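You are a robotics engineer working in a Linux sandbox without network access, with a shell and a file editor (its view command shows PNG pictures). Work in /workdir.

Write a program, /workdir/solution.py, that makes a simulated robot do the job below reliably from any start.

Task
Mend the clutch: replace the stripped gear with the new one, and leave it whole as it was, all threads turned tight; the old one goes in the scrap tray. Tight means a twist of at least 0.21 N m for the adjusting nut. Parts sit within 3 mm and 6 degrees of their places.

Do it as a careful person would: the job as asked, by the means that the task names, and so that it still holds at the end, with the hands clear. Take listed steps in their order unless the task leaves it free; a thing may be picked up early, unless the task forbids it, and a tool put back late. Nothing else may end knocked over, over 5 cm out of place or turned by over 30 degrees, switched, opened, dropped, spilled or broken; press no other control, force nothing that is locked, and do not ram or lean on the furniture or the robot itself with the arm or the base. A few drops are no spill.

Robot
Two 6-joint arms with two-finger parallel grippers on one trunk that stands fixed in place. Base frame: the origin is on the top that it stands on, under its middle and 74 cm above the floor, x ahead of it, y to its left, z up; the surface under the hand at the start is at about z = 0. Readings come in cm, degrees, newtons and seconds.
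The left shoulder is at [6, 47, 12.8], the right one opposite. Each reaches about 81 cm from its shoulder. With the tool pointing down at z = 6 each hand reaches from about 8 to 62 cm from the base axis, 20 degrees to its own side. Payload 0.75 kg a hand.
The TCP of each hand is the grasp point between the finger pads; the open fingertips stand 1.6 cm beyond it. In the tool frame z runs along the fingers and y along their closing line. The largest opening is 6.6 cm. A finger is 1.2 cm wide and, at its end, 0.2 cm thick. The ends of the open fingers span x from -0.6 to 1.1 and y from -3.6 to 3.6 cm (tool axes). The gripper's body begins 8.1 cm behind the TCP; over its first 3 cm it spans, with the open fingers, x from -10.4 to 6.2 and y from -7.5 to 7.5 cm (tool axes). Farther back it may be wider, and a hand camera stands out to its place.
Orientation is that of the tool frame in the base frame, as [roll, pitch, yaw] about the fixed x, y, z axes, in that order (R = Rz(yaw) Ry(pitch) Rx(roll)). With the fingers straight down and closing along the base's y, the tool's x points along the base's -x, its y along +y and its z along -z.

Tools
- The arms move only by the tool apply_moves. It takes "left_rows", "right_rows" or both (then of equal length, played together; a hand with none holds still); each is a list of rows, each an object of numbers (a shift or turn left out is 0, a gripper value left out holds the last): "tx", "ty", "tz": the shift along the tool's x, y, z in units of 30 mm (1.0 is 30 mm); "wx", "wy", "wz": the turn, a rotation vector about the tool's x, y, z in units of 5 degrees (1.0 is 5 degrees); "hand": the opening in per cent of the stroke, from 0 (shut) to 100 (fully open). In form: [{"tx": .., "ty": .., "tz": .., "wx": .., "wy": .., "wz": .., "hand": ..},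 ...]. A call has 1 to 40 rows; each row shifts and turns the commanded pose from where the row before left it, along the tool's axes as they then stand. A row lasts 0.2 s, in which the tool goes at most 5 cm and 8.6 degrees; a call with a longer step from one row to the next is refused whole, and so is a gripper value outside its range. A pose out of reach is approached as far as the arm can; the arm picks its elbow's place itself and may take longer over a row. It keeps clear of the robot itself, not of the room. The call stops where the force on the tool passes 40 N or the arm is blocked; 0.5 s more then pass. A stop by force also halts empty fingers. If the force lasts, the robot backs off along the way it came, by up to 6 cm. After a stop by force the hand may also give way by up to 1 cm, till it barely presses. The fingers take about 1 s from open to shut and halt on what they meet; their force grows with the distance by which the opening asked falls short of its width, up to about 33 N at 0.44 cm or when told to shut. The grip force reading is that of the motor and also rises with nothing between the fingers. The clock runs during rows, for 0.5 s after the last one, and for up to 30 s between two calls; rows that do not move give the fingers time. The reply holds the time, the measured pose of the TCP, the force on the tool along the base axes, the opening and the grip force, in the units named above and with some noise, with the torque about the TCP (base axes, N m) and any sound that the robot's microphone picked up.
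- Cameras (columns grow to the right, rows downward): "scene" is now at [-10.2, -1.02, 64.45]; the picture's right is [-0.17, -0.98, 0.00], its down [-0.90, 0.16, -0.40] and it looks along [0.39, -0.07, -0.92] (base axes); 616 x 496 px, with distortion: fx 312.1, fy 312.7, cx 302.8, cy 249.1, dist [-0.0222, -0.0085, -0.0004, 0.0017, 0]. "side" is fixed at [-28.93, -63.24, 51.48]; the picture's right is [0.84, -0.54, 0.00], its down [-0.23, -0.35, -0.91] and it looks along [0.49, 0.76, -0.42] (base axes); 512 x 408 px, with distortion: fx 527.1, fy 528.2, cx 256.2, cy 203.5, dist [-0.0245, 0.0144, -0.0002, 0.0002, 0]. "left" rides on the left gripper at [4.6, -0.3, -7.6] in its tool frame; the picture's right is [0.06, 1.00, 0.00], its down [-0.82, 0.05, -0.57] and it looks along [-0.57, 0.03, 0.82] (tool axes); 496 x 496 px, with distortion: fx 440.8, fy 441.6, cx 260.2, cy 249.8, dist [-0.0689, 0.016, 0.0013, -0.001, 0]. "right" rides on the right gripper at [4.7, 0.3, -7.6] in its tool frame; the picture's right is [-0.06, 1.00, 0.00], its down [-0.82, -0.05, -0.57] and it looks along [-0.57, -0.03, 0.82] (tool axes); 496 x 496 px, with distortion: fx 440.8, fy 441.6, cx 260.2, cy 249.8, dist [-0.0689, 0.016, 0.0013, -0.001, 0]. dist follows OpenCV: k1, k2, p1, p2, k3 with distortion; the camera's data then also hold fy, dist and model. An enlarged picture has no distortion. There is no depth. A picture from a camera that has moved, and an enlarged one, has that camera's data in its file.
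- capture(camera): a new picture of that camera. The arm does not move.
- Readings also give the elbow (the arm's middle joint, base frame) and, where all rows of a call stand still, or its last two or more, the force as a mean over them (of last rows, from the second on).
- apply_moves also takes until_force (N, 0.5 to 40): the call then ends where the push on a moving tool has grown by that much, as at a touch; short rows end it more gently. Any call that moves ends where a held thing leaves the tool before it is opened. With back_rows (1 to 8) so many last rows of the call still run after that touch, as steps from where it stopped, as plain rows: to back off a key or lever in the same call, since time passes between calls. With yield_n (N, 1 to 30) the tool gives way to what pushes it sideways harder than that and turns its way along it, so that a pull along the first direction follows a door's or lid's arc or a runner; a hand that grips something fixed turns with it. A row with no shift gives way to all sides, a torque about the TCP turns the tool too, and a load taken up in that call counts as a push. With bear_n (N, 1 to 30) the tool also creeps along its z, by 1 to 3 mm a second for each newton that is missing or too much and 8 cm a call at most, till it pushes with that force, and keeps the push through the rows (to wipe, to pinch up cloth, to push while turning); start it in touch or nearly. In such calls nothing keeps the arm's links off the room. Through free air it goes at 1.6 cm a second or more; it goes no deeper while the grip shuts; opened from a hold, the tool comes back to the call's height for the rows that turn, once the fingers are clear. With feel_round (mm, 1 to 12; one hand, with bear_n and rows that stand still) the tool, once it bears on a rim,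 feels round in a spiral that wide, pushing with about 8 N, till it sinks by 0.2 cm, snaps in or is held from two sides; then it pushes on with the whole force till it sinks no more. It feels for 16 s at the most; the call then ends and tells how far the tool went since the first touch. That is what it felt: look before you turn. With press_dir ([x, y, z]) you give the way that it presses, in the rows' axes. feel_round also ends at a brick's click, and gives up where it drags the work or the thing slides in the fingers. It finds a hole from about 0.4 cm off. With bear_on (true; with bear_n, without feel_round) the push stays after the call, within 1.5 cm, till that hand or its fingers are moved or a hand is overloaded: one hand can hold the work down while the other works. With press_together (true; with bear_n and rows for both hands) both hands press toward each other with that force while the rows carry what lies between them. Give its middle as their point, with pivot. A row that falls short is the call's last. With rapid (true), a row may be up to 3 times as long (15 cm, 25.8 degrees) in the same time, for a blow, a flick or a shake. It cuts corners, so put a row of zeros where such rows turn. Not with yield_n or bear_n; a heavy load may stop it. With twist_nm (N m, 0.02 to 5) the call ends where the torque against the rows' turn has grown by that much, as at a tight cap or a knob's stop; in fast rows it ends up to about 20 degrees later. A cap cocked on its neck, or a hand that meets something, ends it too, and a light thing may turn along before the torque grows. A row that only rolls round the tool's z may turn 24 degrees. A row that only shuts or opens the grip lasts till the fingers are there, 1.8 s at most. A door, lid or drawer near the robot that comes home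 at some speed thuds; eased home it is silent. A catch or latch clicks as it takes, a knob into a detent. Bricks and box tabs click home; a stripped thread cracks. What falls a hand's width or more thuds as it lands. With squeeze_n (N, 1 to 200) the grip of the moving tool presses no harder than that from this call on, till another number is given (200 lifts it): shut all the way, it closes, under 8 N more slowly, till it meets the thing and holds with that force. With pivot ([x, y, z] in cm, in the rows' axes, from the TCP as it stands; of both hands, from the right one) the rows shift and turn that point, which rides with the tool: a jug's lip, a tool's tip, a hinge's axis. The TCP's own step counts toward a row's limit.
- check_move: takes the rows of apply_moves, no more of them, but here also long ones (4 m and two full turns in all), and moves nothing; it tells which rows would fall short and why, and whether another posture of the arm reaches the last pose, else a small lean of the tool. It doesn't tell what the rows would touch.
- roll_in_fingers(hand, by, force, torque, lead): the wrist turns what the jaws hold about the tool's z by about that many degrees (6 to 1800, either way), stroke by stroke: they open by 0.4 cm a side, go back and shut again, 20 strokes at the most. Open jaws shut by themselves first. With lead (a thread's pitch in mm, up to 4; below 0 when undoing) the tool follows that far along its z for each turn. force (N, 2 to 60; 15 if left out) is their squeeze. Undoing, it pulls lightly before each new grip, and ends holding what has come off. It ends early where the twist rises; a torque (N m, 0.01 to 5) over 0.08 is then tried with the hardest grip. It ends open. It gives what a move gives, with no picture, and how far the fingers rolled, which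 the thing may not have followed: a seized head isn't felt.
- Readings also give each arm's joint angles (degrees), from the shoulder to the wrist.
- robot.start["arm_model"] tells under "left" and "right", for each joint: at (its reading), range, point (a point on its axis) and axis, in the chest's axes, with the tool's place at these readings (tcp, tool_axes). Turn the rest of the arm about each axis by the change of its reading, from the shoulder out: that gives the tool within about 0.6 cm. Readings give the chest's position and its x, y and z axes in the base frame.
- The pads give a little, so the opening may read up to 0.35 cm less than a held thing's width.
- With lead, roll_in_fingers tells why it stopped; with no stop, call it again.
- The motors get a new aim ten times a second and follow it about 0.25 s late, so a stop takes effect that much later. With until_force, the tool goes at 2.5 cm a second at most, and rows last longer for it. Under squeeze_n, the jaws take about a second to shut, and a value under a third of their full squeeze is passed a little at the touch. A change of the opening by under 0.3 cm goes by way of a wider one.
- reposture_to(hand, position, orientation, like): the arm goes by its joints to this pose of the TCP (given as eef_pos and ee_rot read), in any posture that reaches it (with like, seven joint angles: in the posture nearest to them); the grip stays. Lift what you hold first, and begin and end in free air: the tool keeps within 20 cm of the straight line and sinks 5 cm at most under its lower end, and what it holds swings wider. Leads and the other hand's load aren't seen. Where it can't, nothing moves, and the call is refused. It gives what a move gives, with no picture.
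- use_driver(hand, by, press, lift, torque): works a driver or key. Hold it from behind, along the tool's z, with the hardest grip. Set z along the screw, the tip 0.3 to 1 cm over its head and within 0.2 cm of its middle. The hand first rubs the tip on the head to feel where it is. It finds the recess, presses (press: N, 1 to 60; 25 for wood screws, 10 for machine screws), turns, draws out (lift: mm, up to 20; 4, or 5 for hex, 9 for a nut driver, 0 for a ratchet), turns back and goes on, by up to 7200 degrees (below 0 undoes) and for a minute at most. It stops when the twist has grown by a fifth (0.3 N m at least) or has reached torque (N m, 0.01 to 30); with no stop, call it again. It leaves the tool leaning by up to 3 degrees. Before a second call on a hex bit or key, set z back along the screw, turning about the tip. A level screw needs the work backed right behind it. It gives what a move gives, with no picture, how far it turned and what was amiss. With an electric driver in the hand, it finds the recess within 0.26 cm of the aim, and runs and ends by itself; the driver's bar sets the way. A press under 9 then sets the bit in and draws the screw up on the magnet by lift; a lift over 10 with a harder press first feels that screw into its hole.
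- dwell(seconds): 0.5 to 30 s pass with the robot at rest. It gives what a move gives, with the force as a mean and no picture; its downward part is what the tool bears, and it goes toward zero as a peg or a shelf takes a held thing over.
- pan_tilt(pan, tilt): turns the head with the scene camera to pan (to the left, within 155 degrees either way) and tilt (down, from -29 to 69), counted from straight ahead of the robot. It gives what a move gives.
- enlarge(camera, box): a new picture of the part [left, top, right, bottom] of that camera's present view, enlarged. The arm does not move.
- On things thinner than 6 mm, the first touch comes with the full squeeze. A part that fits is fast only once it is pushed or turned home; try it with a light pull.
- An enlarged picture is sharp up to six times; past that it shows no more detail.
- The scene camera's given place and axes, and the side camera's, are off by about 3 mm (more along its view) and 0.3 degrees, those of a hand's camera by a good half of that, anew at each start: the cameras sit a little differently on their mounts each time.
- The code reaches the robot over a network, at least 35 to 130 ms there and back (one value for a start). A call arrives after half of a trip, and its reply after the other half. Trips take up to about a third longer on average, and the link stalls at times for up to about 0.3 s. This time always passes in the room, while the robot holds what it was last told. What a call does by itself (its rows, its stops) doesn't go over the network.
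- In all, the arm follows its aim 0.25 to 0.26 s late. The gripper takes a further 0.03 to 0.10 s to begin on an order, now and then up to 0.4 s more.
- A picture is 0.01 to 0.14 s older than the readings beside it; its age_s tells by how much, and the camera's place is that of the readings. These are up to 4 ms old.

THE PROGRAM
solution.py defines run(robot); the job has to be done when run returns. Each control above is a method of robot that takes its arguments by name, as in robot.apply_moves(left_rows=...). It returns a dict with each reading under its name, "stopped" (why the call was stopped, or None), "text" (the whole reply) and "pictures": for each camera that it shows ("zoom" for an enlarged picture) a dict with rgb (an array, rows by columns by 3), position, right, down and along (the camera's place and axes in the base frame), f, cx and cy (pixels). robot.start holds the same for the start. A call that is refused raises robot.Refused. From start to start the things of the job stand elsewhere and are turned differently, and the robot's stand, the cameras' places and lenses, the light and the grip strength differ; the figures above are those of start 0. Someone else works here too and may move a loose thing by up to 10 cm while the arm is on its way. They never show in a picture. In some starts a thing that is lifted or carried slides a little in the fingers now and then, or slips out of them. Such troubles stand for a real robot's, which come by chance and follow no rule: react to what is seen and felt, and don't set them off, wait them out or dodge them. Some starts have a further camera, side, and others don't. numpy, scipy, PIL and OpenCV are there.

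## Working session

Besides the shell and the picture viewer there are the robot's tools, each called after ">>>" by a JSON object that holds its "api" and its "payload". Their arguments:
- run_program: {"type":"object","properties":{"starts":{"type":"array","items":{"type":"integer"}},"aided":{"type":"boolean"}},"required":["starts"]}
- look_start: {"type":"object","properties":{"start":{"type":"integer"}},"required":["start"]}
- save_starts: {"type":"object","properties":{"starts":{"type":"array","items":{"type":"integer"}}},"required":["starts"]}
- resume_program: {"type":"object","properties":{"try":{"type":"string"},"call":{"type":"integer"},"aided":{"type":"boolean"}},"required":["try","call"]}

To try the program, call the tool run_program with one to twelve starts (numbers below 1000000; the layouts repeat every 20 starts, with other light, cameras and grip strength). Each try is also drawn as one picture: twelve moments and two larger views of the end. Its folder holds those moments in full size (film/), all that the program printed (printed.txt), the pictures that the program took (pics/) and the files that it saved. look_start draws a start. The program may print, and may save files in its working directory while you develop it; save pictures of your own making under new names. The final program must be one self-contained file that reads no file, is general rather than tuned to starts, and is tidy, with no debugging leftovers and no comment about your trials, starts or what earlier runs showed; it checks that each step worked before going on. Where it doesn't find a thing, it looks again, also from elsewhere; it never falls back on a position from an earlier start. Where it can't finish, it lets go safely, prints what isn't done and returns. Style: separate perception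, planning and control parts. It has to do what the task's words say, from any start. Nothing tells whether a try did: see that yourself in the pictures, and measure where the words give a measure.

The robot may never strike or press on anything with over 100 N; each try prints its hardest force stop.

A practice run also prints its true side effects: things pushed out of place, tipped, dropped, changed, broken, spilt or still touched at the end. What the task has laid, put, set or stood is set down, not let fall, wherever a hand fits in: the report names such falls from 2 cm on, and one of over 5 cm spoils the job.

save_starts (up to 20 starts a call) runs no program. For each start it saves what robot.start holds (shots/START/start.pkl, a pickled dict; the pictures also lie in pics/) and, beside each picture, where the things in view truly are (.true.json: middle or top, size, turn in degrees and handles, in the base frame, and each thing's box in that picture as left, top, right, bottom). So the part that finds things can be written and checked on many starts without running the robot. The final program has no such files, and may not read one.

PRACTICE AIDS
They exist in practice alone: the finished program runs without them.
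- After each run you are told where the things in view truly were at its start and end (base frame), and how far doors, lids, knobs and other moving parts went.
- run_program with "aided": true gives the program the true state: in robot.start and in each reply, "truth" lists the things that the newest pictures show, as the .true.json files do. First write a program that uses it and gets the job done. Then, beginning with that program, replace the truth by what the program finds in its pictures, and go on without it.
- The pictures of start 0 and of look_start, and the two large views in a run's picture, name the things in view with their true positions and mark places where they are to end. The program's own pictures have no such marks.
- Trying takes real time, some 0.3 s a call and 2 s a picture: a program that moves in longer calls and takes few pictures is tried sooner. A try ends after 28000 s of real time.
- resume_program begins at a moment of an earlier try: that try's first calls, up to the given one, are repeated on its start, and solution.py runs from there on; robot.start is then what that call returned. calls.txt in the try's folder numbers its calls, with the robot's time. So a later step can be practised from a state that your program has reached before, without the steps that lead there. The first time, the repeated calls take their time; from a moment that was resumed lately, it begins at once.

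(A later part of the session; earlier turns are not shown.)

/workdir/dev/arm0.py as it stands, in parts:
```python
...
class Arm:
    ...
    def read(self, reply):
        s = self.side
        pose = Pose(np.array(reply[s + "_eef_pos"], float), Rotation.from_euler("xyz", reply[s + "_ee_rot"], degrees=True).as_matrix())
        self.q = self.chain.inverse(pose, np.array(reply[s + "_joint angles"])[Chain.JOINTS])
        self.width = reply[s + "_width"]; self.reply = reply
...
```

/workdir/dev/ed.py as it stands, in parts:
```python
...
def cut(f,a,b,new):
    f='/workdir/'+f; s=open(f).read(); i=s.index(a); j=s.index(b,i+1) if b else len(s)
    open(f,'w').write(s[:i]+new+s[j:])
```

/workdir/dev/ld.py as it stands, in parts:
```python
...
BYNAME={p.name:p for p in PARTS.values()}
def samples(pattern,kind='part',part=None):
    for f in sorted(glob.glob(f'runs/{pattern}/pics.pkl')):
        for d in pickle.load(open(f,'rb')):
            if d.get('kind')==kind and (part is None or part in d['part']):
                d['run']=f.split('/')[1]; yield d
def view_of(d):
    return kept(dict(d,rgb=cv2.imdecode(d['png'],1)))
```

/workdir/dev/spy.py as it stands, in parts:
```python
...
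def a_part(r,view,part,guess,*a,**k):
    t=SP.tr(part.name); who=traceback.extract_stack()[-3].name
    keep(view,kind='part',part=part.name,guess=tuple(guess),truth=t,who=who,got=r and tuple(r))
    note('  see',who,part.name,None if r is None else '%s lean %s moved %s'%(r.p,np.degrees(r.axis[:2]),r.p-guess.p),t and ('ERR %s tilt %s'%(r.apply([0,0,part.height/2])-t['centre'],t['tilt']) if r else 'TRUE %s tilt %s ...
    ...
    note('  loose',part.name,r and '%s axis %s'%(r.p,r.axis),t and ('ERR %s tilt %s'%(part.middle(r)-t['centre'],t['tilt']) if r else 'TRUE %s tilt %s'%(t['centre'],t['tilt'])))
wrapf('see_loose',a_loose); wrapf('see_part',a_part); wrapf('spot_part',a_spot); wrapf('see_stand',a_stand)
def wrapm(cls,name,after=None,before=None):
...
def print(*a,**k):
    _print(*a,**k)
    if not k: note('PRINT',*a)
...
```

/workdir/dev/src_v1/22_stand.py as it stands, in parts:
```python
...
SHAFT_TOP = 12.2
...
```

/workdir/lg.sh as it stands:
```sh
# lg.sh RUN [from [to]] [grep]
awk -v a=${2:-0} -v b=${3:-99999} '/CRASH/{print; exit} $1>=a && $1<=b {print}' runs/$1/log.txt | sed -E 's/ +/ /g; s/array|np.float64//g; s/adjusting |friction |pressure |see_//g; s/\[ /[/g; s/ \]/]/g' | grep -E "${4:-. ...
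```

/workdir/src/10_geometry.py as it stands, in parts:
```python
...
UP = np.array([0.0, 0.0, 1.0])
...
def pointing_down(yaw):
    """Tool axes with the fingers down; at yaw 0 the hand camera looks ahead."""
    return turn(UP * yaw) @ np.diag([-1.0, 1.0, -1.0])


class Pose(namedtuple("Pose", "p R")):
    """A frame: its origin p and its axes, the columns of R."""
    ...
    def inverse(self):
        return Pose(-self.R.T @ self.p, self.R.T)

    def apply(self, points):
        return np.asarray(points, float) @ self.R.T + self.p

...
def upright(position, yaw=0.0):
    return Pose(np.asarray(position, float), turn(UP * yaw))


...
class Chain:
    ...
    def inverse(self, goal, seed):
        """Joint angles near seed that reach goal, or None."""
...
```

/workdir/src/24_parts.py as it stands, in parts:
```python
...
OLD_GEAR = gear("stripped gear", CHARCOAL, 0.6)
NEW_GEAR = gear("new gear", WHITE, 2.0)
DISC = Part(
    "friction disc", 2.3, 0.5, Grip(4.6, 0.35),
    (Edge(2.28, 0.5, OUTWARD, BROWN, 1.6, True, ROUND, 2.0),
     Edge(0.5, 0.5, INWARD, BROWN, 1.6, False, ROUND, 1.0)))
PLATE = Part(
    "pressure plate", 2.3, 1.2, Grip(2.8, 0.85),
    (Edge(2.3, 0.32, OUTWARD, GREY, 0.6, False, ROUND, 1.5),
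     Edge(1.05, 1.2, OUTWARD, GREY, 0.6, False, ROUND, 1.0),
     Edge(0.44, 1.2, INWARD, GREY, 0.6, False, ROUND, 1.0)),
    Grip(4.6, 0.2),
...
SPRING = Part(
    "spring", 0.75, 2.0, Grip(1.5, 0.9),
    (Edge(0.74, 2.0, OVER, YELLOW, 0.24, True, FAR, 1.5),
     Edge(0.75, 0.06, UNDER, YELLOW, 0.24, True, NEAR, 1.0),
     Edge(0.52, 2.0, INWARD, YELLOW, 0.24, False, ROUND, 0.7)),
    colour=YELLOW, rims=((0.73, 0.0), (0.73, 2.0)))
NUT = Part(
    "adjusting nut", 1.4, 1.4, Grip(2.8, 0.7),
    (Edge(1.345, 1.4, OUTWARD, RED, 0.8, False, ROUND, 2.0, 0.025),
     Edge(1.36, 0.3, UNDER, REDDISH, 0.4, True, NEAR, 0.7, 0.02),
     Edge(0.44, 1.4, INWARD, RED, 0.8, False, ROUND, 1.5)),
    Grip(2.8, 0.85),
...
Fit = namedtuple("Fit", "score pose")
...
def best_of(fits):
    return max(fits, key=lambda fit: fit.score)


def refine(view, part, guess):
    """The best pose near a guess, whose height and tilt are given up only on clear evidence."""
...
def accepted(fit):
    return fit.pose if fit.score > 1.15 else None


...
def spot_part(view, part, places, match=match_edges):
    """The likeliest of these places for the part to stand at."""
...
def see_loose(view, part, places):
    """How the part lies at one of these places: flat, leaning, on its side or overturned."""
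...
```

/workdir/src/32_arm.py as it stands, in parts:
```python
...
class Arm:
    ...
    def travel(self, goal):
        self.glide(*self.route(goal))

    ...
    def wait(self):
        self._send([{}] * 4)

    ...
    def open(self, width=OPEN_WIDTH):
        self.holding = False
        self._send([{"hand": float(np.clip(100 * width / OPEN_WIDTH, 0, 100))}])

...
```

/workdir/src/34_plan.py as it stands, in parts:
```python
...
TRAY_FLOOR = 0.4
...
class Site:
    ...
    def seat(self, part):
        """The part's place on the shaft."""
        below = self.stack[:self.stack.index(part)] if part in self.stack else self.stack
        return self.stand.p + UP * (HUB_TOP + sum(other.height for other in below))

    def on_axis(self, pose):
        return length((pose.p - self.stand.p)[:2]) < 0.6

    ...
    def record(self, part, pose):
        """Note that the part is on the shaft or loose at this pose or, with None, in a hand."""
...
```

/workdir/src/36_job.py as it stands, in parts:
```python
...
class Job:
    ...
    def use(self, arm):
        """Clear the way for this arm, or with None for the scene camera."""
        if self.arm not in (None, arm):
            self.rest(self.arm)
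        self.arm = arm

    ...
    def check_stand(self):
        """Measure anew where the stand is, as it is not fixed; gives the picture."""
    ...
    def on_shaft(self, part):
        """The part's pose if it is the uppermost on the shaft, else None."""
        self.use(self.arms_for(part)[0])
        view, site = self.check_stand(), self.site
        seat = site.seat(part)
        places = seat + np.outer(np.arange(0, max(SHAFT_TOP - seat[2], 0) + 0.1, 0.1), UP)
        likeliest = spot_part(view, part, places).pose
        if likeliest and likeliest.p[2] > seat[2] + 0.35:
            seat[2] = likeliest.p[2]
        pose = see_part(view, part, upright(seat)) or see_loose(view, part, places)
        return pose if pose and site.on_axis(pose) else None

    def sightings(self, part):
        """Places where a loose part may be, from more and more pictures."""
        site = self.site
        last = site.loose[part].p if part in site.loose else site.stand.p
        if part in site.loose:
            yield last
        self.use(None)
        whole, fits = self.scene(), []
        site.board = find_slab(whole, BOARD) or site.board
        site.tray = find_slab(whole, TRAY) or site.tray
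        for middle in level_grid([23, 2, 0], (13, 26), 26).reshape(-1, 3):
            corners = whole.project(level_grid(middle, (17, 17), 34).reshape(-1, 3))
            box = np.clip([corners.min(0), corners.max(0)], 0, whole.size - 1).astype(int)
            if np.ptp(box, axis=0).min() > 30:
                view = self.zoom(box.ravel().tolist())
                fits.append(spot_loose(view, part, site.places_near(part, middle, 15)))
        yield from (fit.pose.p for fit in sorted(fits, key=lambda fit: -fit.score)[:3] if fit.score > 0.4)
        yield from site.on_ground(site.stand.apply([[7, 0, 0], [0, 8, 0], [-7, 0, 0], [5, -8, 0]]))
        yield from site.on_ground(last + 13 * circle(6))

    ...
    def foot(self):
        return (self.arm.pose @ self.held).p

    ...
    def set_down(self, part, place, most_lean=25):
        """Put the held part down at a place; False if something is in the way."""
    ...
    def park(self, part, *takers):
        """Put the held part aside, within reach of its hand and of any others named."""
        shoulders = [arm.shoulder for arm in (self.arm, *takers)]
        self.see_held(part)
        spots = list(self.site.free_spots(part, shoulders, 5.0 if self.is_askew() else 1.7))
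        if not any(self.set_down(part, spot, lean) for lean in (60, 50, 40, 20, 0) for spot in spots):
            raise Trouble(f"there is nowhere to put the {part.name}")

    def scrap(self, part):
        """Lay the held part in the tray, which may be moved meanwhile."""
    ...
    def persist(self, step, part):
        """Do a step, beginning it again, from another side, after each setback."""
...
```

>>> {"api": "run_program", "payload": {"starts": [918,20,21,47,49,50,51,52], "aided": true}}

```text
start 918: the program ran to its end; ended at 1406 s after 784 calls; force stops 0; side effects: none; picture: runs/032_start918/film.png
truly, at the start (base frame, cm): new gear middle [14.5, 13.4, 2.1], turned 56.0 degrees; friction disc middle [14.5, 7.0, 7.6], turned -90.0 degrees; pressure plate middle [14.5, 7.0, 8.5], turned -90.0 degrees; clutch spring middle [14.5, 7.0, 10.1], turned -90.0 degrees; adjusting nut middle [14.5, 7.0, 11.8], turned -90.0 degrees; stripped gear middle [14.5, 7.0, 6.7], turned -90.0 degrees; scrap tray top [21.4, -16.0, 0.4], turned -97.0 degrees; clutch leaflet middle [40.2, 8.5, 13.3], turned -87.0 degrees; scrap tray middle [21.4, -16.0, 1.4], turned -97.0 degrees; gearbox stand middle [14.5, 7.0, 6.1], turned -90.0 degrees; peg board middle [14.5, 28.0, 1.1], turned -90.0 degrees
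truly, at the end (base frame, cm): new gear middle [14.5, 7.0, 6.7], turned -6.0 degrees; friction disc middle [14.5, 7.0, 7.6], turned -91.0 degrees; pressure plate middle [14.5, 7.0, 8.5], turned -31.0 degrees; clutch spring middle [14.5, 7.0, 10.1], turned -91.0 degrees; adjusting nut middle [14.5, 7.0, 11.8], turned -81.0 degrees; stripped gear middle [21.1, -16.3, 1.1], turned -90.0 degrees; scrap tray top [21.4, -16.0, 0.4], turned -97.0 degrees; peg board middle [14.5, 28.0, 1.1], turned -90.0 degrees; scrap tray middle [21.4, -16.0, 1.4], turned -97.0 degrees; clutch leaflet middle [40.2, 8.5, 13.3], turned -87.0 degrees
pressure plate: it does not sit in its place
pressure plate: it does not sit in its place
adjusting nut: it slipped out of the fingers
adjusting nut: it slipped out of the fingers
adjusting nut: it slipped out of the fingers
The clutch is mended, its nut is tight and the stripped gear is in the tray.

start 20: the program ran to its end; ended at 1362 s after 738 calls; force stops 0; side effects: slp worn was dropped, not set down; picture: runs/032_start20/film.png
truly, at the start (base frame, cm): new gear middle [23.1, 5.1, 0.7], turned -68.0 degrees; friction disc middle [14.5, 7.0, 7.6], turned -90.0 degrees; pressure plate middle [14.5, 7.0, 8.5], turned -90.0 degrees; clutch spring middle [14.5, 7.0, 10.1], turned -90.0 degrees; adjusting nut middle [14.5, 7.0, 11.8], turned -90.0 degrees; stripped gear middle [14.5, 7.0, 6.7], turned -90.0 degrees; scrap tray top [18.7, -18.3, 0.4], turned -112.0 degrees; clutch leaflet middle [40.0, 8.9, 13.3], turned -89.0 degrees; peg board middle [18.8, 29.9, 1.1], turned -93.0 degrees; scrap tray middle [18.7, -18.3, 1.4], turned -112.0 degrees; gearbox stand middle [14.5, 7.0, 6.1], turned -90.0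 degrees
truly, at the end (base frame, cm): new gear middle [14.5, 7.0, 6.7], turned -68.0 degrees; friction disc middle [14.5, 6.9, 7.6], turned -92.0 degrees; pressure plate middle [14.5, 6.9, 8.5], turned -90.0 degrees; clutch spring middle [14.6, 7.0, 10.1], turned -92.0 degrees; adjusting nut middle [14.5, 7.0, 11.8], turned 12.0 degrees; stripped gear middle [19.0, -18.0, 1.1], turned -147.0 degrees; scrap tray top [18.7, -18.3, 0.4], turned -112.0 degrees; peg board middle [18.8, 29.9, 1.1], turned -93.0 degrees; scrap tray middle [18.7, -18.3, 1.4], turned -112.0 degrees; clutch leaflet middle [40.0, 8.9, 13.3], turned -89.0 degrees
stripped gear: the fingers did not get round it
stripped gear: it slipped out of the fingers
stripped gear: it slipped out of the fingers
friction disc: it slipped out of the fingers
adjusting nut: it slipped out of the fingers
adjusting nut: it needs a better grip
The clutch is mended, its nut is tight and the stripped gear is in the tray.

start 21: the program ran to its end; ended at 1372 s after 760 calls; force stops 0; side effects: none; picture: runs/032_start21/film.png
truly, at the start (base frame, cm): new gear middle [24.0, 22.2, 2.4], turned -90.0 degrees; friction disc middle [19.5, -3.0, 7.6], turned -90.0 degrees; pressure plate middle [19.5, -3.0, 8.5], turned -90.0 degrees; clutch spring middle [19.5, -3.0, 10.1], turned -90.0 degrees; adjusting nut middle [19.5, -3.0, 11.8], turned -90.0 degrees; stripped gear middle [19.5, -3.0, 6.7], turned -90.0 degrees; scrap tray top [15.7, -25.7, 0.4], turned -71.0 degrees; clutch leaflet middle [47.3, -4.4, 13.3], turned -90.0 degrees; scrap tray middle [15.7, -25.7, 1.4], turned -71.0 degrees; peg board middle [19.5, 18.0, 1.1], turned -90.0 degrees; gearbox stand middle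 [19.5, -3.0, 6.1], turned -90.0 degrees
truly, at the end (base frame, cm): new gear middle [19.6, -3.1, 6.7], turned -91.0 degrees; friction disc middle [19.6, -3.0, 7.6], turned -92.0 degrees; pressure plate middle [19.6, -3.0, 8.5], turned -81.0 degrees; clutch spring middle [19.6, -3.1, 10.1], turned -93.0 degrees; adjusting nut middle [19.6, -3.0, 11.8], turned -28.0 degrees; stripped gear middle [15.1, -25.5, 1.1], turned -106.0 degrees; scrap tray top [15.7, -25.7, 0.4], turned -71.0 degrees; scrap tray middle [15.7, -25.7, 1.4], turned -71.0 degrees; peg board middle [19.5, 18.0, 1.1], turned -90.0 degrees; clutch leaflet middle [47.3, -4.4, 13.3], turned -90.0 degrees
pressure plate: it slipped out of the fingers
pressure plate: it is no longer where it was
pressure plate: it slipped out of the fingers
pressure plate: the fingers did not get round it
The clutch is mended, its nut is tight and the stripped gear is in the tray.

start 47: the program ran to its end; ended at 1132 s after 644 calls; force stops 0; side effects: none; picture: runs/032_start47/film.png
truly, at the start (base frame, cm): new gear middle [24.0, 27.2, 2.4], turned -90.0 degrees; friction disc middle [19.5, 2.0, 7.6], turned -90.0 degrees; pressure plate middle [19.5, 2.0, 8.5], turned -90.0 degrees; clutch spring middle [19.5, 2.0, 10.1], turned -90.0 degrees; adjusting nut middle [19.5, 2.0, 11.8], turned -90.0 degrees; stripped gear middle [19.5, 2.0, 6.7], turned -90.0 degrees; scrap tray top [22.7, -23.0, 0.4], turned -86.0 degrees; clutch leaflet middle [45.6, -1.9, 13.3], turned -90.0 degrees; gearbox stand middle [19.5, 2.0, 6.1], turned -90.0 degrees; peg board middle [19.5, 23.0, 1.1], turned -90.0 degrees; scrap tray middle [22.7, -23.0, 1.4], turned -86.0 degrees
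truly, at the end (base frame, cm): new gear middle [19.4, 2.1, 6.7], turned -99.0 degrees; friction disc middle [19.4, 2.1, 7.6], turned -88.0 degrees; pressure plate middle [19.4, 2.1, 8.5], turned -91.0 degrees; clutch spring middle [19.4, 2.1, 10.1], turned -91.0 degrees; adjusting nut middle [19.4, 2.2, 11.8], turned 3.0 degrees; stripped gear middle [22.0, -22.8, 1.1], turned -90.0 degrees; scrap tray top [22.7, -23.0, 0.4], turned -86.0 degrees; scrap tray middle [22.7, -23.0, 1.4], turned -86.0 degrees; peg board middle [19.5, 23.0, 1.1], turned -90.0 degrees
new gear: it slipped out of the fingers
The clutch is mended, its nut is tight and the stripped gear is in the tray.

start 49: the program ran to its end; ended at 1642 s after 882 calls; force stops 0; side effects: none; picture: runs/032_start49/film.png
truly, at the start (base frame, cm): new gear middle [17.9, 13.9, 2.1], turned -64.0 degrees; pressure plate middle [14.5, 7.0, 8.5], turned -90.0 degrees; adjusting nut middle [14.5, 7.0, 11.8], turned -90.0 degrees; stripped gear middle [14.5, 7.0, 6.7], turned -90.0 degrees; scrap tray top [13.1, -11.2, 0.4], turned -101.0 degrees; clutch leaflet middle [39.9, 6.0, 13.3], turned -88.0 degrees; peg board middle [18.0, 28.8, 1.1], turned -87.0 degrees; gearbox stand middle [14.5, 7.0, 6.1], turned -90.0 degrees
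truly, at the end (base frame, cm): new gear middle [14.5, 7.2, 6.7], turned -78.0 degrees; friction disc middle [14.6, 7.2, 7.6], turned -90.0 degrees; pressure plate middle [14.5, 7.2, 8.5], turned -33.0 degrees; clutch spring middle [14.6, 7.2, 10.1], turned -89.0 degrees; adjusting nut middle [14.5, 7.2, 11.8], turned 35.0 degrees; stripped gear middle [13.4, -11.2, 1.1], turned -96.0 degrees; scrap tray top [13.1, -11.2, 0.4], turned -101.0 degrees; peg board middle [18.0, 28.8, 1.1], turned -87.0 degrees; clutch leaflet middle [40.1, 6.0, 13.3], turned -89.0 degrees
pressure plate: it slipped out of the fingers
pressure plate: it slipped out of the fingers
pressure plate: it needs a better grip
pressure plate: it slipped out of the fingers
pressure plate: it needs a better grip
pressure plate: it needs a better grip
adjusting nut: it slipped out of the fingers
adjusting nut: the fingers did not get round it
The clutch is mended, its nut is tight and the stripped gear is in the tray.

start 50: the program ran to its end; ended at 1279 s after 714 calls; force stops 0; side effects: slp worn was dropped, not set down; picture: runs/032_start50/film.png
truly, at the start (base frame, cm): new gear middle [19.0, 22.2, 2.4], turned -90.0 degrees; friction disc middle [14.5, -3.0, 7.6], turned -90.0 degrees; pressure plate middle [14.5, -3.0, 8.5], turned -90.0 degrees; clutch spring middle [14.5, -3.0, 10.1], turned -90.0 degrees; adjusting nut middle [14.5, -3.0, 11.8], turned -90.0 degrees; stripped gear middle [14.5, -3.0, 6.7], turned -90.0 degrees; scrap tray top [13.1, -24.9, 0.4], turned -70.0 degrees; clutch leaflet middle [40.8, -1.4, 13.3], turned -87.0 degrees; scrap tray middle [13.1, -24.9, 1.4], turned -70.0 degrees; gearbox stand middle [14.5, -3.0, 6.1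], turned -90.0 degrees; peg board middle [14.5, 18.0, 1.1], turned -90.0 degrees
truly, at the end (base frame, cm): new gear middle [14.7, -2.5, 6.7], turned -71.0 degrees; friction disc middle [14.7, -2.5, 7.6], turned -103.0 degrees; pressure plate middle [14.7, -2.6, 8.5], turned -88.0 degrees; clutch spring middle [14.7, -2.6, 10.1], turned -89.0 degrees; adjusting nut middle [14.7, -2.5, 11.8], turned -32.0 degrees; stripped gear middle [12.3, -24.3, 1.1], turned -108.0 degrees; scrap tray top [13.1, -24.9, 0.4], turned -70.0 degrees; scrap tray middle [13.1, -24.9, 1.4], turned -70.0 degrees; peg board middle [14.5, 18.0, 1.1], turned -90.0 degrees
stripped gear: it slipped out of the fingers
new gear: it slipped out of the fingers
friction disc: it slipped out of the fingers
adjusting nut: it slipped out of the fingers
The clutch is mended, its nut is tight and the stripped gear is in the tray.

start 51: the program ran to its end; ended at 1125 s after 632 calls; force stops 0; side effects: none; picture: runs/032_start51/film.png
truly, at the start (base frame, cm): new gear middle [19.0, 27.2, 2.4], turned -90.0 degrees; friction disc middle [14.5, 2.0, 7.6], turned -90.0 degrees; pressure plate middle [14.5, 2.0, 8.5], turned -90.0 degrees; clutch spring middle [14.5, 2.0, 10.1], turned -90.0 degrees; adjusting nut middle [14.5, 2.0, 11.8], turned -90.0 degrees; stripped gear middle [14.5, 2.0, 6.7], turned -90.0 degrees; scrap tray top [10.6, -21.7, 0.4], turned -69.0 degrees; clutch leaflet middle [39.6, -5.9, 13.3], turned -94.0 degrees; peg board middle [14.5, 23.0, 1.1], turned -90.0 degrees; gearbox stand middle [14.5, 2.0, 6.1], turned -90.0 degrees; scrap tray middle [10.6, -21.7, 1.4], turned -69.0 degrees
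truly, at the end (base frame, cm): new gear middle [14.5, 2.0, 6.7], turned -91.0 degrees; friction disc middle [14.5, 2.0, 7.6], turned -91.0 degrees; pressure plate middle [14.5, 2.0, 8.5], turned -92.0 degrees; clutch spring middle [14.5, 2.0, 10.1], turned -91.0 degrees; adjusting nut middle [14.5, 2.0, 11.8], turned 57.0 degrees; stripped gear middle [10.8, -21.6, 1.1], turned -106.0 degrees; scrap tray top [10.6, -21.6, 0.4], turned -69.0 degrees; peg board middle [14.5, 23.0, 1.1], turned -90.0 degrees; scrap tray middle [10.6, -21.6, 1.4], turned -69.0 degrees; clutch leaflet middle [39.6, -5.9, 13.3], turned -94.0 degrees
The clutch is mended, its nut is tight and the stripped gear is in the tray.

start 52: the program ran to its end; ended at 1443 s after 770 calls; force stops 0; side effects: none; picture: runs/032_start52/film.png
truly, at the start (base frame, cm): new gear middle [31.3, 11.2, 1.5], turned 36.0 degrees; friction disc middle [24.5, 7.0, 7.6], turned -90.0 degrees; pressure plate middle [24.5, 7.0, 8.5], turned -90.0 degrees; clutch spring middle [24.5, 7.0, 10.1], turned -90.0 degrees; adjusting nut middle [24.5, 7.0, 11.8], turned -90.0 degrees; stripped gear middle [24.5, 7.0, 6.7], turned -90.0 degrees; scrap tray top [25.5, -18.2, 0.4], turned -97.0 degrees; clutch leaflet middle [49.4, 5.3, 13.3], turned -91.0 degrees; peg board middle [28.4, 27.0, 1.1], turned -91.0 degrees; scrap tray middle [25.5, -18.2, 1.4], turned -97.0 degrees; gearbox stand middle [24.5, 7.0, 6.1], turned -90.0 degrees
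truly, at the end (base frame, cm): new gear middle [24.5, 7.1, 6.7], turned -13.0 degrees; friction disc middle [24.5, 7.1, 7.6], turned -90.0 degrees; pressure plate middle [24.4, 7.1, 8.5], turned -90.0 degrees; clutch spring middle [24.5, 7.2, 10.1], turned -9.0 degrees; adjusting nut middle [24.4, 7.1, 11.8], turned -62.0 degrees; stripped gear middle [25.9, -17.8, 1.1], turned -90.0 degrees; scrap tray top [25.5, -18.2, 0.4], turned -96.0 degrees; peg board middle [28.4, 27.0, 1.1], turned -91.0 degrees; scrap tray middle [25.5, -18.2, 1.4], turned -96.0 degrees
spring: it slipped out of the fingers
new gear: it slipped out of the fingers
adjusting nut: it slipped out of the fingers
adjusting nut: it needs a better grip
adjusting nut: it needs a better grip
The clutch is mended, its nut is tight and the stripped gear is in the tray.
```

```bash
cd /workdir; sh lg.sh 032_start50 0 9999 | grep -A26 -m1 'INJECT' | cut -c1-140; echo; sh lg.sh 032_start20 0 9999 'INJECT|loose stri'; echo; grep -l 'stripped gear: it slipped' runs/*/printed.txt; sh lg.sh 032_start918 0 9999 | grep -B9 -A3 'does not sit' | cut -c1-150
```

```text
 269 504 INJECT [13.14 -22.12 16.29]
 271 509 PRINT stripped gear: it slipped out of the fingers
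 272 511 wait 0.04 0.0
 275 516 TAKE stripped gear
 278 518 spot stripped gear 1.68 [14.36 -23.45 0.4] [13.9, -24.0, 1.1]
 278 518 loose stripped gear [14.36 -23.45 0.41] axis [-0. -0. 1.] ERR [0.46 0.55 0.01] tilt 0
 281 527 see approach stripped gear [14.32 -23.46 0.42] lean [-0.05 -0.03] moved [-0.04 -0.01 0.01] ERR [0.42 0.54 0.02] tilt 0
 286 534 shut [14.62 -23.29 2.43] lean [-0.14 -0.05] q6 57 F [-1.6 -0.8 -0.9] Tz -0.02 w 5.65 33.1
 287 536 touch [14.72 -23.11 3.98] lean [0.04 0.1] q6 58 F [0.9 1. -2.] Tz 0.0 w 5.65 miss [0.09 0.18 0.05]
 287 536 SCRAP stripped gear
 288 536 see held stripped gear [14.34 -23.23 2.02] lean [-0.19 -0.19] moved [-0.01 -0.02 0.] ERR [0.34 0.47 0.02] tilt 0
 294 543 see held stripped gear [12.78 -24.01 1.8] lean [-0.15 0.13] moved [-0.01 -0. -0.] ERR [0.38 0.49 -0.] tilt 0
 297 547 touch [13.11 -23.86 2.42] lean [-0.26 0.09] q6 75 F [-2.1 -3.9 9.7] Tz 0.0 w 5.65 miss [-0.06 0.12 0.21]
 303 554 spot stripped gear 1.62 [12.75 -23.85 0.4] [12.3, -24.3, 1.1]
 303 554 loose stripped gear [12.75 -23.85 0.41] axis [-0. 0. 1.] ERR [0.45 0.45 0.01] tilt 0
 305 562 TAKE new gear
 308 570 spot new gear 1.95 [18.84 22.81 1.7] [19.0, 22.2, 2.4]
 308 570 loose new gear [18.84 22.81 1.7] axis [-0. -0. 1.] ERR [-0.16 0.61 0.] tilt 0
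 311 575 see approach new gear [18.8 22.78 1.7] lean [-0.02 -0.04] moved [-0.04 -0.03 0.] ERR [-0.2 0.58 0.] tilt 0
 316 583 shut [18.97 22.7 3.62] lean [0.28 0.35] q6 61 F [0.7 1. 0.1] Tz 0.0 w 5.69 33.0
 317 585 touch [18.95 22.54 5.37] lean [0.66 -0.22] q6 62 F [-1.2 2.7 -0.7] Tz -0.01 w 5.69 miss [-0.02 -0.16 0.25]
 317 585 MOUNT new gear
 320 591 see held new gear [12.16 -2.18 14.11] lean [0.23 -0.04] moved [-0. -0.01 -0.01] ERR [-0.04 0.42 0.11] tilt 0
 322 595 INJECT [15.22 -2.12 15.47]
 324 599 PRINT new gear: it slipped out of the fingers
 325 600 wait -0.01 0.0
 328 606 TAKE new gear

 280 530 INJECT [19. -18.25 15.86]
 289 547 loose stripped gear [18.45 -19.35 0.4] axis [-0. 0. 1.] ERR [-0.35 -0.15 0.] tilt 0
 308 580 loose stripped gear [17.85 -20.08 0.4] axis [0. 0. 1.] ERR [-0.25 0.02 0.] tilt 0
 332 622 loose stripped gear [18.76 -18.09 0.39] axis [-0. -0. 1.] ERR [-0.24 -0.09 -0.01] tilt 0
 387 732 INJECT [14.93 7.14 15.5]
 496 932 INJECT [17.67 9.84 16.27]
 736 1354 loose stripped gear [18.77 -18.16 0.4] axis [-0. -0. 1.] ERR [-0.23 -0.16 -0.] tilt 0

runs/022_start20/printed.txt
runs/032_start20/printed.txt
runs/032_start50/printed.txt
 349 660 MOUNT plate
 352 666 see held plate [11.66 7.13 14.1] lean [0.04 -0.72] moved [-0.02 -0. 0.] ERR [-0.04 0.23 -0.] tilt 1
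 355 670 see held plate [14.38 6.87 13.33] lean [-0.09 -0.07] moved [0.01 -0. 0.] ERR [-0.03 0.27 0.03] tilt 0
 360 678 settle 5 [-0.03 -0.04 -0.04]
 361 680 nudge [14.85 7.15 13.58] lean [0.29 1.44] q6 76 F [1.4 -2.9 1.4] Tz -0.06 w 2.68 [-0. -0. -1.14]
 362 682 touch [14.82 7.14 12.2] lean [0.18 1.74] q6 76 F [-0.6 0.7 -2.1] Tz 0.03 w 2.68 miss [-0.03 -0.01 -0.14]
 363 684 touch [14.85 7.15 10.87] lean [0.06 1.74] q6 76 F [0.4 -2.4 -0.6] Tz -0.04 w 2.68 miss [-0.01 -0. -0.24]
 364 685 touch [14.85 7.15 10.04] lean [0.26 1.64] q6 76 F [-1.4 5.3 3.2] Tz -0.03 w 2.68 miss [-0. 0.01 0.17]
 369 695 see on_shaft plate [14.26 7.17 8.3] lean [-0. 0.] moved [-0.26 -0.1 0.] ERR [-0.24 0.27 0.4] tilt 0
 369 695 PRINT plate: it does not sit in its place
 370 697 wait 0.01 6.58
 373 701 TAKE plate
 375 703 see on_shaft plate [14.52 7.14 7.9] lean [-0.01 -0.02] moved [-0.01 -0.08 0.] ERR [0.02 0.24 0.] tilt 0
--
 386 723 touch [14.92 7.14 15.15] lean [0.1 -0.65] q6 76 F [0.4 -1.5 0.8] Tz -0.01 w 2.68 miss [0.06 -0.06 0.21]
 386 723 MOUNT plate
 389 727 see held plate [11.67 7.31 14.26] lean [-0.03 -0.52] moved [-0. -0. 0.01] ERR [-0.03 0.21 0.06] tilt 1
 392 731 see held plate [14.38 7.22 13.38] lean [-0.01 -0.01] moved [-0. -0. 0.] ERR [-0.03 0.22 -0.02] tilt 0
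 395 737 nudge [14.86 7.17 13.59] lean [-0.22 0.85] q6 76 F [0.1 -1.8 -0.5] Tz -0.01 w 2.68 [-0. -0. -1.11]
 396 739 touch [14.88 7.17 12.28] lean [-0.33 1.14] q6 76 F [0.3 -1.2 0.7] Tz -0.01 w 2.68 miss [0.02 0. -0.08]
 397 741 touch [14.86 7.18 11.13] lean [-0.34 1.04] q6 76 F [-1.3 1.9 -2.] Tz 0.01 w 2.68 miss [-0.01 0.01 0.01]
 398 743 touch [14.88 7.19 10.06] lean [-0.35 0.94] q6 76 F [-1. 2.5 4.2] Tz -0.02 w 2.68 miss [0.02 0.02 0.18]
 403 752 see on_shaft plate [14.36 7.21 8.3] lean [-0. 0.] moved [-0.15 -0.03 -0.] ERR [-0.14 0.31 0.4] tilt 0
 403 752 PRINT plate: it does not sit in its place
 404 754 wait -0.02 6.58
 407 758 TAKE plate
 409 760 see on_shaft plate [14.59 7.25 7.9] lean [0. -0.] moved [0.06 0. -0.] ERR [0.09 0.35 -0.] tilt 0
```

```bash
cd /workdir && python3 - <<'E'
import sys; sys.path.insert(0,'dev')
from ed import *
cut('src/36_job.py','        view, site = self.check_stand(), self.site','    def sightings','''        view = self.check_stand()
        pose = see_on_shaft(view, part, self.site.seat(part))
        return pose if pose and self.site.on_axis(pose) else None

''')
s=open('src/24_parts.py').read().rstrip()+'''


def see_on_shaft(view, part, seat):
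    """The part's pose on its seat or, on clear evidence, higher up the shaft; or None."""
    places = seat + np.outer(np.arange(0, max(SHAFT_TOP - seat[2], 0) + 0.1, 0.1), UP)
    fits = [refine(view, part, upright(seat))]
    likeliest = spot_part(view, part, places).pose
    if likeliest and likeliest.p[2] > seat[2] + 0.35:
        score, pose = refine(view, part, likeliest)
        fits.append(Fit(score - 0.12, pose))
    return accepted(best_of(fits)) or see_loose(view, part, places)


'''
open('src/24_parts.py','w').write(s)
E
cat > dev/w6.py <<'E'
exec(open('dev/ld.py').read())
from multiprocessing import Pool
Z={'adjusting nut':11.1,'spring':9.1,'pressure plate':7.9,'friction disc':7.4,'new gear':6.,'stripped gear':6.}
def one(d):
    v=view_of(d); part=BYNAME[d['part']]; seat=np.r_[d['guess'][0][:2],Z[d['part']]]; t=d['truth']
    p=see_on_shaft(v,part,seat); tz=t['centre'][2]-part.height/2
    return d['run'],d['n'],d['part'],round(tz,2),t['tilt'],p and round(p.p[2],2),d['got'] and round(d['got'][0][2],2)
D=[d for d in samples('03[12]*') if d['who']=='on_shaft' and d['truth']]
with Pool(2) as P: R=P.map(one,D)
print(len(R))
for r in R:
    if r[5] is None or abs(r[5]-r[3])>.12 or abs((r[6] or 0)-r[3])>.15: print(*r)
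E
export OMP_NUM_THREADS=1 OPENBLAS_NUM_THREADS=1; time python3 dev/w6.py
cat > dev/e15.py <<'E'


def main(robot):
    job=Job(robot)
    job.persist(job.prepare,NEW_GEAR)
    for p in (NUT,SPRING,PLATE,DISC): job.persist(job.take_off,p)
    job.persist(job.take,OLD_GEAR); site=job.site; arm=job.arm
    arm.travel(Pose(site.tray.p+UP*13,pointing_down(0))); site.record(OLD_GEAR,arm.pose@job.held); arm.open(); arm.wait()
    x,y=site.stand.p[:2]
    job.persist(job.take,OLD_GEAR)
    if y<0:
        print('A: carried away and back'); arm.travel(Pose(site.tray.p+[5,-15,20],pointing_down(0)))
    elif y>5:
        print('B: parked and taken again'); job.park(OLD_GEAR); job.persist(job.take,OLD_GEAR)
    else:
        print('C: other corner'); l=site.tray.inverse().apply(job.foot()); print(l)
        job.set_down(OLD_GEAR,site.tray.apply([-np.sign(l[0])*1.5,-np.sign(l[1])*2.5,TRAY_FLOOR])) or job.set_down(OLD_GEAR,site.tray.apply([0,-np.sign(l[1])*2.5,TRAY_FLOOR]))
    if job.holding: job.scrap(OLD_GEAR)
    job.use(None)
E
sed -i "s/^wrapf('see_loose',a_loose);/wrapf('see_on_shaft',lambda r,v,p,s:a_part(r,v,p,upright(s),who='on_shaft')); wrapf('see_loose',a_loose);/; s/who=traceback.extract_stack()\[-3\].name$/who=k.get('who') or traceback.extract_stack()[-3].name/" dev/spy.py; grep -n "who=" dev/spy.py | cut -c1-150; sh mk.sh e15
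```

```text
235
031_start949 417 adjusting nut 11.8 0 11.67 11.9
032_start20 504 adjusting nut 1.4 0 None None
032_start20 562 adjusting nut 11.8 0 11.68 11.9
032_start21 552 adjusting nut 11.8 0 11.67 11.9
032_start47 459 adjusting nut 11.8 0 11.67 11.99
032_start49 378 pressure plate 0.0 180 None None
032_start49 635 adjusting nut 0.0 0 None None
032_start49 696 adjusting nut 11.8 0 11.61 11.89
032_start50 500 adjusting nut 0.0 0 None None
032_start51 439 adjusting nut 11.8 0 11.68 11.9
032_start52 357 new gear 0.0 0 None None
032_start52 509 adjusting nut 0.0 180 None None
032_start918 369 pressure plate 7.9 0 7.9 8.3
032_start918 403 pressure plate 7.9 0 7.9 8.3
032_start918 488 adjusting nut 0.0 0 None None
032_start918 523 adjusting nut 0.0 0 None None
032_start918 560 adjusting nut 1.4 0 None None
032_start918 596 adjusting nut 11.8 0 11.66 11.9
35:    t=SP.tr(part.name); who=k.get('who') or traceback.extract_stack()[-3].name
36:    keep(view,kind='part',part=part.name,guess=tuple(guess),truth=t,who=who,got=r and tuple(r))
47:wrapf('see_on_shaft',lambda r,v,p,s:a_part(r,v,p,upright(s),who='on_shaft')); wrapf('see_loose',a_loose); wrapf('see_part',a_part); wrapf('spot_par
69:def b_follow(s,path,free): s.rec=dict(kind='move',side=s.side,n=SP.n,q0=s.q.copy(),path=np.array(path),band=s.band.copy(),free=free,who=traceback.e
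real	1m13.879s
user	2m19.788s
sys	0m4.333s
```

>>> {"api": "run_program", "payload": {"starts": [50,20,47], "aided": true}}

```text
start 50: the program ran to its end; ended at 549 s after 287 calls; force stops 0; side effects: none; picture: runs/033_start50/film.png
truly, at the start (base frame, cm): new gear middle [19.0, 22.2, 2.4], turned -90.0 degrees; friction disc middle [14.5, -3.0, 7.6], turned -90.0 degrees; pressure plate middle [14.5, -3.0, 8.5], turned -90.0 degrees; clutch spring middle [14.5, -3.0, 10.1], turned -90.0 degrees; adjusting nut middle [14.5, -3.0, 11.8], turned -90.0 degrees; stripped gear middle [14.5, -3.0, 6.7], turned -90.0 degrees; scrap tray top [13.1, -24.9, 0.4], turned -70.0 degrees; clutch leaflet middle [40.8, -1.4, 13.3], turned -87.0 degrees; scrap tray middle [13.1, -24.9, 1.4], turned -70.0 degrees; gearbox stand middle [14.5, -3.0, 6.1], turned -90.0 degrees; peg board middle [14.5, 18.0, 1.1], turned -90.0 degrees
truly, at the end (base frame, cm): new gear middle [19.0, 22.2, 2.4], turned -90.0 degrees; friction disc middle [14.4, 15.2, 1.1], turned -76.0 degrees; pressure plate middle [23.6, 3.9, 0.6], turned -83.0 degrees; clutch spring middle [23.2, -2.5, 1.0], turned -134.0 degrees; adjusting nut middle [26.2, -7.8, 0.7], turned 47.0 degrees; stripped gear middle [12.4, -24.5, 1.1], turned -87.0 degrees; scrap tray top [13.1, -24.9, 0.4], turned -70.0 degrees; scrap tray middle [13.1, -24.9, 1.4], turned -70.0 degrees; peg board middle [14.5, 18.0, 1.1], turned -90.0 degrees
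A: carried away and back

start 20: the program ran to its end; ended at 613 s after 321 calls; force stops 0; side effects: slp worn was dropped, not set down; picture: runs/033_start20/film.png
truly, at the start (base frame, cm): new gear middle [23.1, 5.1, 0.7], turned -68.0 degrees; friction disc middle [14.5, 7.0, 7.6], turned -90.0 degrees; pressure plate middle [14.5, 7.0, 8.5], turned -90.0 degrees; clutch spring middle [14.5, 7.0, 10.1], turned -90.0 degrees; adjusting nut middle [14.5, 7.0, 11.8], turned -90.0 degrees; stripped gear middle [14.5, 7.0, 6.7], turned -90.0 degrees; scrap tray top [18.7, -18.3, 0.4], turned -112.0 degrees; clutch leaflet middle [40.0, 8.9, 13.3], turned -89.0 degrees; peg board middle [18.8, 29.9, 1.1], turned -93.0 degrees; scrap tray middle [18.7, -18.3, 1.4], turned -112.0 degrees; gearbox stand middle [14.5, 7.0, 6.1], turned -90.0 degrees
truly, at the end (base frame, cm): new gear middle [23.1, 5.1, 0.7], turned -68.0 degrees; friction disc middle [17.6, -4.3, 0.3], turned -145.0 degrees; pressure plate middle [7.6, 17.9, 0.6], turned -90.0 degrees; clutch spring middle [14.2, 18.0, 1.0], turned -135.0 degrees; adjusting nut middle [23.2, 12.6, 0.7], turned -162.0 degrees; stripped gear middle [19.1, -17.9, 1.1], turned -90.0 degrees; scrap tray top [18.7, -18.3, 0.4], turned -112.0 degrees; peg board middle [18.8, 29.9, 1.1], turned -93.0 degrees; scrap tray middle [18.7, -18.3, 1.4], turned -112.0 degrees; clutch leaflet middle [40.0, 8.9, 13.3], turned -89.0 degrees
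B: parked and taken again

start 47: the program ran to its end; ended at 538 s after 293 calls; force stops 0; side effects: none; picture: runs/033_start47/film.png
truly, at the start (base frame, cm): new gear middle [24.0, 27.2, 2.4], turned -90.0 degrees; friction disc middle [19.5, 2.0, 7.6], turned -90.0 degrees; pressure plate middle [19.5, 2.0, 8.5], turned -90.0 degrees; clutch spring middle [19.5, 2.0, 10.1], turned -90.0 degrees; adjusting nut middle [19.5, 2.0, 11.8], turned -90.0 degrees; stripped gear middle [19.5, 2.0, 6.7], turned -90.0 degrees; scrap tray top [22.7, -23.0, 0.4], turned -86.0 degrees; clutch leaflet middle [45.6, -1.9, 13.3], turned -90.0 degrees; gearbox stand middle [19.5, 2.0, 6.1], turned -90.0 degrees; peg board middle [19.5, 23.0, 1.1], turned -90.0 degrees; scrap tray middle [22.7, -23.0, 1.4], turned -86.0 degrees
truly, at the end (base frame, cm): new gear middle [24.0, 27.2, 2.4], turned -90.0 degrees; friction disc middle [32.8, 24.8, 0.3], turned -90.0 degrees; pressure plate middle [10.2, 9.5, 0.6], turned -90.0 degrees; clutch spring middle [27.7, 8.3, 1.0], turned -92.0 degrees; adjusting nut middle [27.7, 2.0, 0.7], turned 43.0 degrees; stripped gear middle [23.3, -19.9, 1.1], turned -90.0 degrees; scrap tray top [22.7, -21.8, 0.4], turned -86.0 degrees; scrap tray middle [22.7, -21.8, 1.4], turned -86.0 degrees; peg board middle [19.5, 23.0, 1.1], turned -90.0 degrees
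C: other corner
[-0.53 -0.33  2.14]
```

```bash
cd /workdir; sh lg.sh 032_start20 250 312 | cut -c1-150 | grep -v 'spot\|wait'; sh lg.sh 032_start49 0 9999 'INJECT|PRINT|PARK|loose plate|loose nut|shut.*w (4|2.5)' | cut -c1-140 | sed -n 8,70p
```

```text
 256 485 settle 5 [0.09 -0.01 -0.57]
 256 485 PRINT stripped gear: the fingers did not get round it
 260 491 TAKE stripped gear
 262 495 see on_shaft stripped gear [14.53 6.98 6.] lean [0. 0.01] moved [0.04 0. -0.] ERR [0.03 -0.02 -0.] tilt 0
 265 502 see approach stripped gear [14.51 7.02 5.99] lean [-0.01 0.02] moved [-0.02 0.04 -0.] ERR [0.01 0.02 -0.01] tilt 0
 272 513 settle 5 [-0.09 -0.06 -0.3]
 273 515 shut [14.89 7.06 8.37] lean [0.62 -0.33] q6 77 F [1.2 1.6 1.9] Tz 0.02 w 5.67 33.3
 274 517 touch [14.93 7.01 9.72] lean [0.73 -0.43] q6 77 F [2. 5.9 -1.2] Tz -0.02 w 5.67 miss [0.03 -0.05 -0.31]
 275 519 touch [14.94 7. 11.46] lean [0.83 -0.43] q6 77 F [0.8 0.5 -2.2] Tz -0.02 w 5.67 miss [0.05 -0.07 -0.23]
 276 522 touch [14.93 7.1 13.71] lean [0.8 0.07] q6 77 F [2.4 7.9 1.6] Tz 0.02 w 5.67 miss [0.04 0.03 0.35]
 277 524 touch [14.94 7.03 15.94] lean [1.04 0.68] q6 77 F [2. 4. 3.] Tz 0.05 w 5.67 miss [0.05 -0.04 0.92]
 277 524 SCRAP stripped gear
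 278 524 see held stripped gear [14.51 7.06 13.65] lean [-0.42 -1.] moved [-0.09 -0.02 -0.01] ERR [0. 0.05 0.05] tilt 1
 280 530 # apply_moves None ['heard: thud']
 280 530 INJECT [19. -18.25 15.86]
 282 534 PRINT stripped gear: it slipped out of the fingers
 286 541 TAKE stripped gear
 289 547 loose stripped gear [18.45 -19.35 0.4] axis [-0. 0. 1.] ERR [-0.35 -0.15 0.] tilt 0
 292 555 see approach stripped gear [18.44 -19.38 0.41] lean [-0.01 0.01] moved [-0.01 -0.03 0.] ERR [-0.36 -0.18 0.01] tilt 0
 297 563 shut [18.53 -19.53 2.39] lean [0.27 0.19] q6 121 F [1.2 3.6 0.] Tz 0.05 w 5.62 32.7
 298 565 touch [18.51 -19.53 4.07] lean [0.56 0.75] q6 121 F [-0.5 -1.3 -3.] Tz -0.01 w 5.62 miss [-0.02 -0. 0.18]
 298 565 SCRAP stripped gear
 299 565 see held stripped gear [18.44 -19.34 2.07] lean [-0.17 -0.72] moved [-0.04 0. -0.] ERR [-0.36 -0.15 -0.03] tilt 1
 301 568 # apply_moves stopped in row 9 (right hand): the held thing left the tool; the commanded pose is now the measured one []
 301 568 PRINT stripped gear: it slipped out of the fingers
 305 575 TAKE stripped gear
 308 580 loose stripped gear [17.85 -20.08 0.4] axis [0. 0. 1.] ERR [-0.25 0.02 0.] tilt 0
 311 586 see approach stripped gear [17.79 -20.14 0.4] lean [-0.01 0.03] moved [-0.06 -0.06 0.] ERR [-0.31 -0.04 0.] tilt 0
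 334 636 shut [31.52 33.34 1.69] lean [0.39 -1.16] q6 103 F [2.3 -2. -0.2] Tz 0.0 w 4.47 32.8
 360 685 loose plate [25.11 10.55 -0.] axis [-0. 0. 1.] ERR [0.11 -0.65 -0.] tilt 0
 370 708 INJECT [15.25 7.58 16.21]
 372 712 PRINT plate: it slipped out of the fingers
 378 721 loose plate None TRUE [27.9, 11.9, 0.6] tilt 180
 381 724 loose plate [14.7 5.73 2.78] axis [-0.87 -0.4 0.29] ERR [-13.73 -6.41 2.35] tilt 180
 384 732 loose plate None TRUE [27.9, 11.9, 0.6] tilt 180
 395 754 loose plate [27.94 11.22 1.2] axis [-0. -0. -1.] ERR [0.04 -0.68 0.] tilt 180
 406 776 shut [27.3 11.74 2.23] lean [26.35 -25.72] q6 111 F [1.6 -1.6 0.7] Tz 0.02 w 4.48 32.8
 407 778 PARK plate
 410 785 INJECT [30.78 23.39 15.99]
 413 794 PRINT plate: it slipped out of the fingers
 420 809 loose plate None TRUE [28.6, 24.0, 1.1] tilt 166
 431 827 loose plate [28.83 23.38 1.76] axis [0.19 -0.11 -0.98] ERR [0.35 -0.69 0.08] tilt 166
 443 850 shut [28.13 23.25 2.69] lean [37.36 3.21] q6 140 F [0.6 1.7 0.9] Tz -0.05 w 4.35 32.9
 444 852 PARK plate
 455 873 PRINT plate: it needs a better grip
 462 886 loose plate [33.26 34.97 1.2] axis [0. 0. -1.] ERR [0.86 -0.83 0.] tilt 180
 465 893 loose plate [33.23 34.99 1.2] axis [0. -0. -1.] ERR [0.83 -0.81 -0.] tilt 180
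 474 912 shut [34.01 35.84 1.82] lean [-25.77 -26.15] q6 31 F [0.2 0.4 -0.9] Tz 0.02 w 4.46 32.6
 475 914 PARK plate
 478 919 INJECT [34.01 36.9 16.09]
 481 928 PRINT plate: it slipped out of the fingers
 488 941 loose plate [35.95 39.07 1.2] axis [0. -0. -1.] ERR [0.85 -0.83 0.] tilt 180
 491 948 loose plate [35.93 39.02 1.2] axis [-0. -0. -1.] ERR [0.83 -0.88 -0.] tilt 180
 499 965 shut [36.29 39.96 2.06] lean [-21.46 -38.64] q6 -151 F [3.1 0.8 0.3] Tz -0.06 w 4.35 32.7
 500 967 PARK plate
 511 988 PRINT plate: it needs a better grip
 518 1001 loose plate [32.29 33.56 1.2] axis [-0. -0. -1.] ERR [0.89 -0.74 0.] tilt 180
 521 1008 loose plate [32.28 33.57 1.2] axis [-0. 0. -1.] ERR [0.87 -0.73 -0.] tilt 180
 529 1026 shut [32.32 34.71 1.76] lean [0.03 -37.1] q6 44 F [3.2 -0.2 -1.1] Tz 0.0 w 4.41 32.3
 530 1028 PARK plate
 541 1049 PRINT plate: it needs a better grip
 548 1062 loose plate [34.17 38.67 -0.] axis [0. -0. 1.] ERR [0.87 -0.83 -0.] tilt 0
 613 1180 loose nut [22.67 4.82 0.] axis [0. -0. 1.] ERR [-0.03 -0.48 0.] tilt 0
 627 1204 INJECT [14.85 6.56 15.83]
 629 1208 PRINT nut: it slipped out of the fingers
 635 1218 loose nut None TRUE [-1.2, 10.0, 0.7] tilt 0
 646 1238 loose nut [-1.16 10.19 0.] axis [-0. -0. 1.] ERR [0.04 0.19 0.] tilt 0
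 660 1265 PRINT nut: the fingers did not get round it
 667 1279 loose nut [-1.18 10.18 0.] axis [0. -0. 1.] ERR [0.02 0.18 0.] tilt 0
 882 1642 PRINT The clutch is mended, its nut is tight and the stripped gear is in the tray.
```

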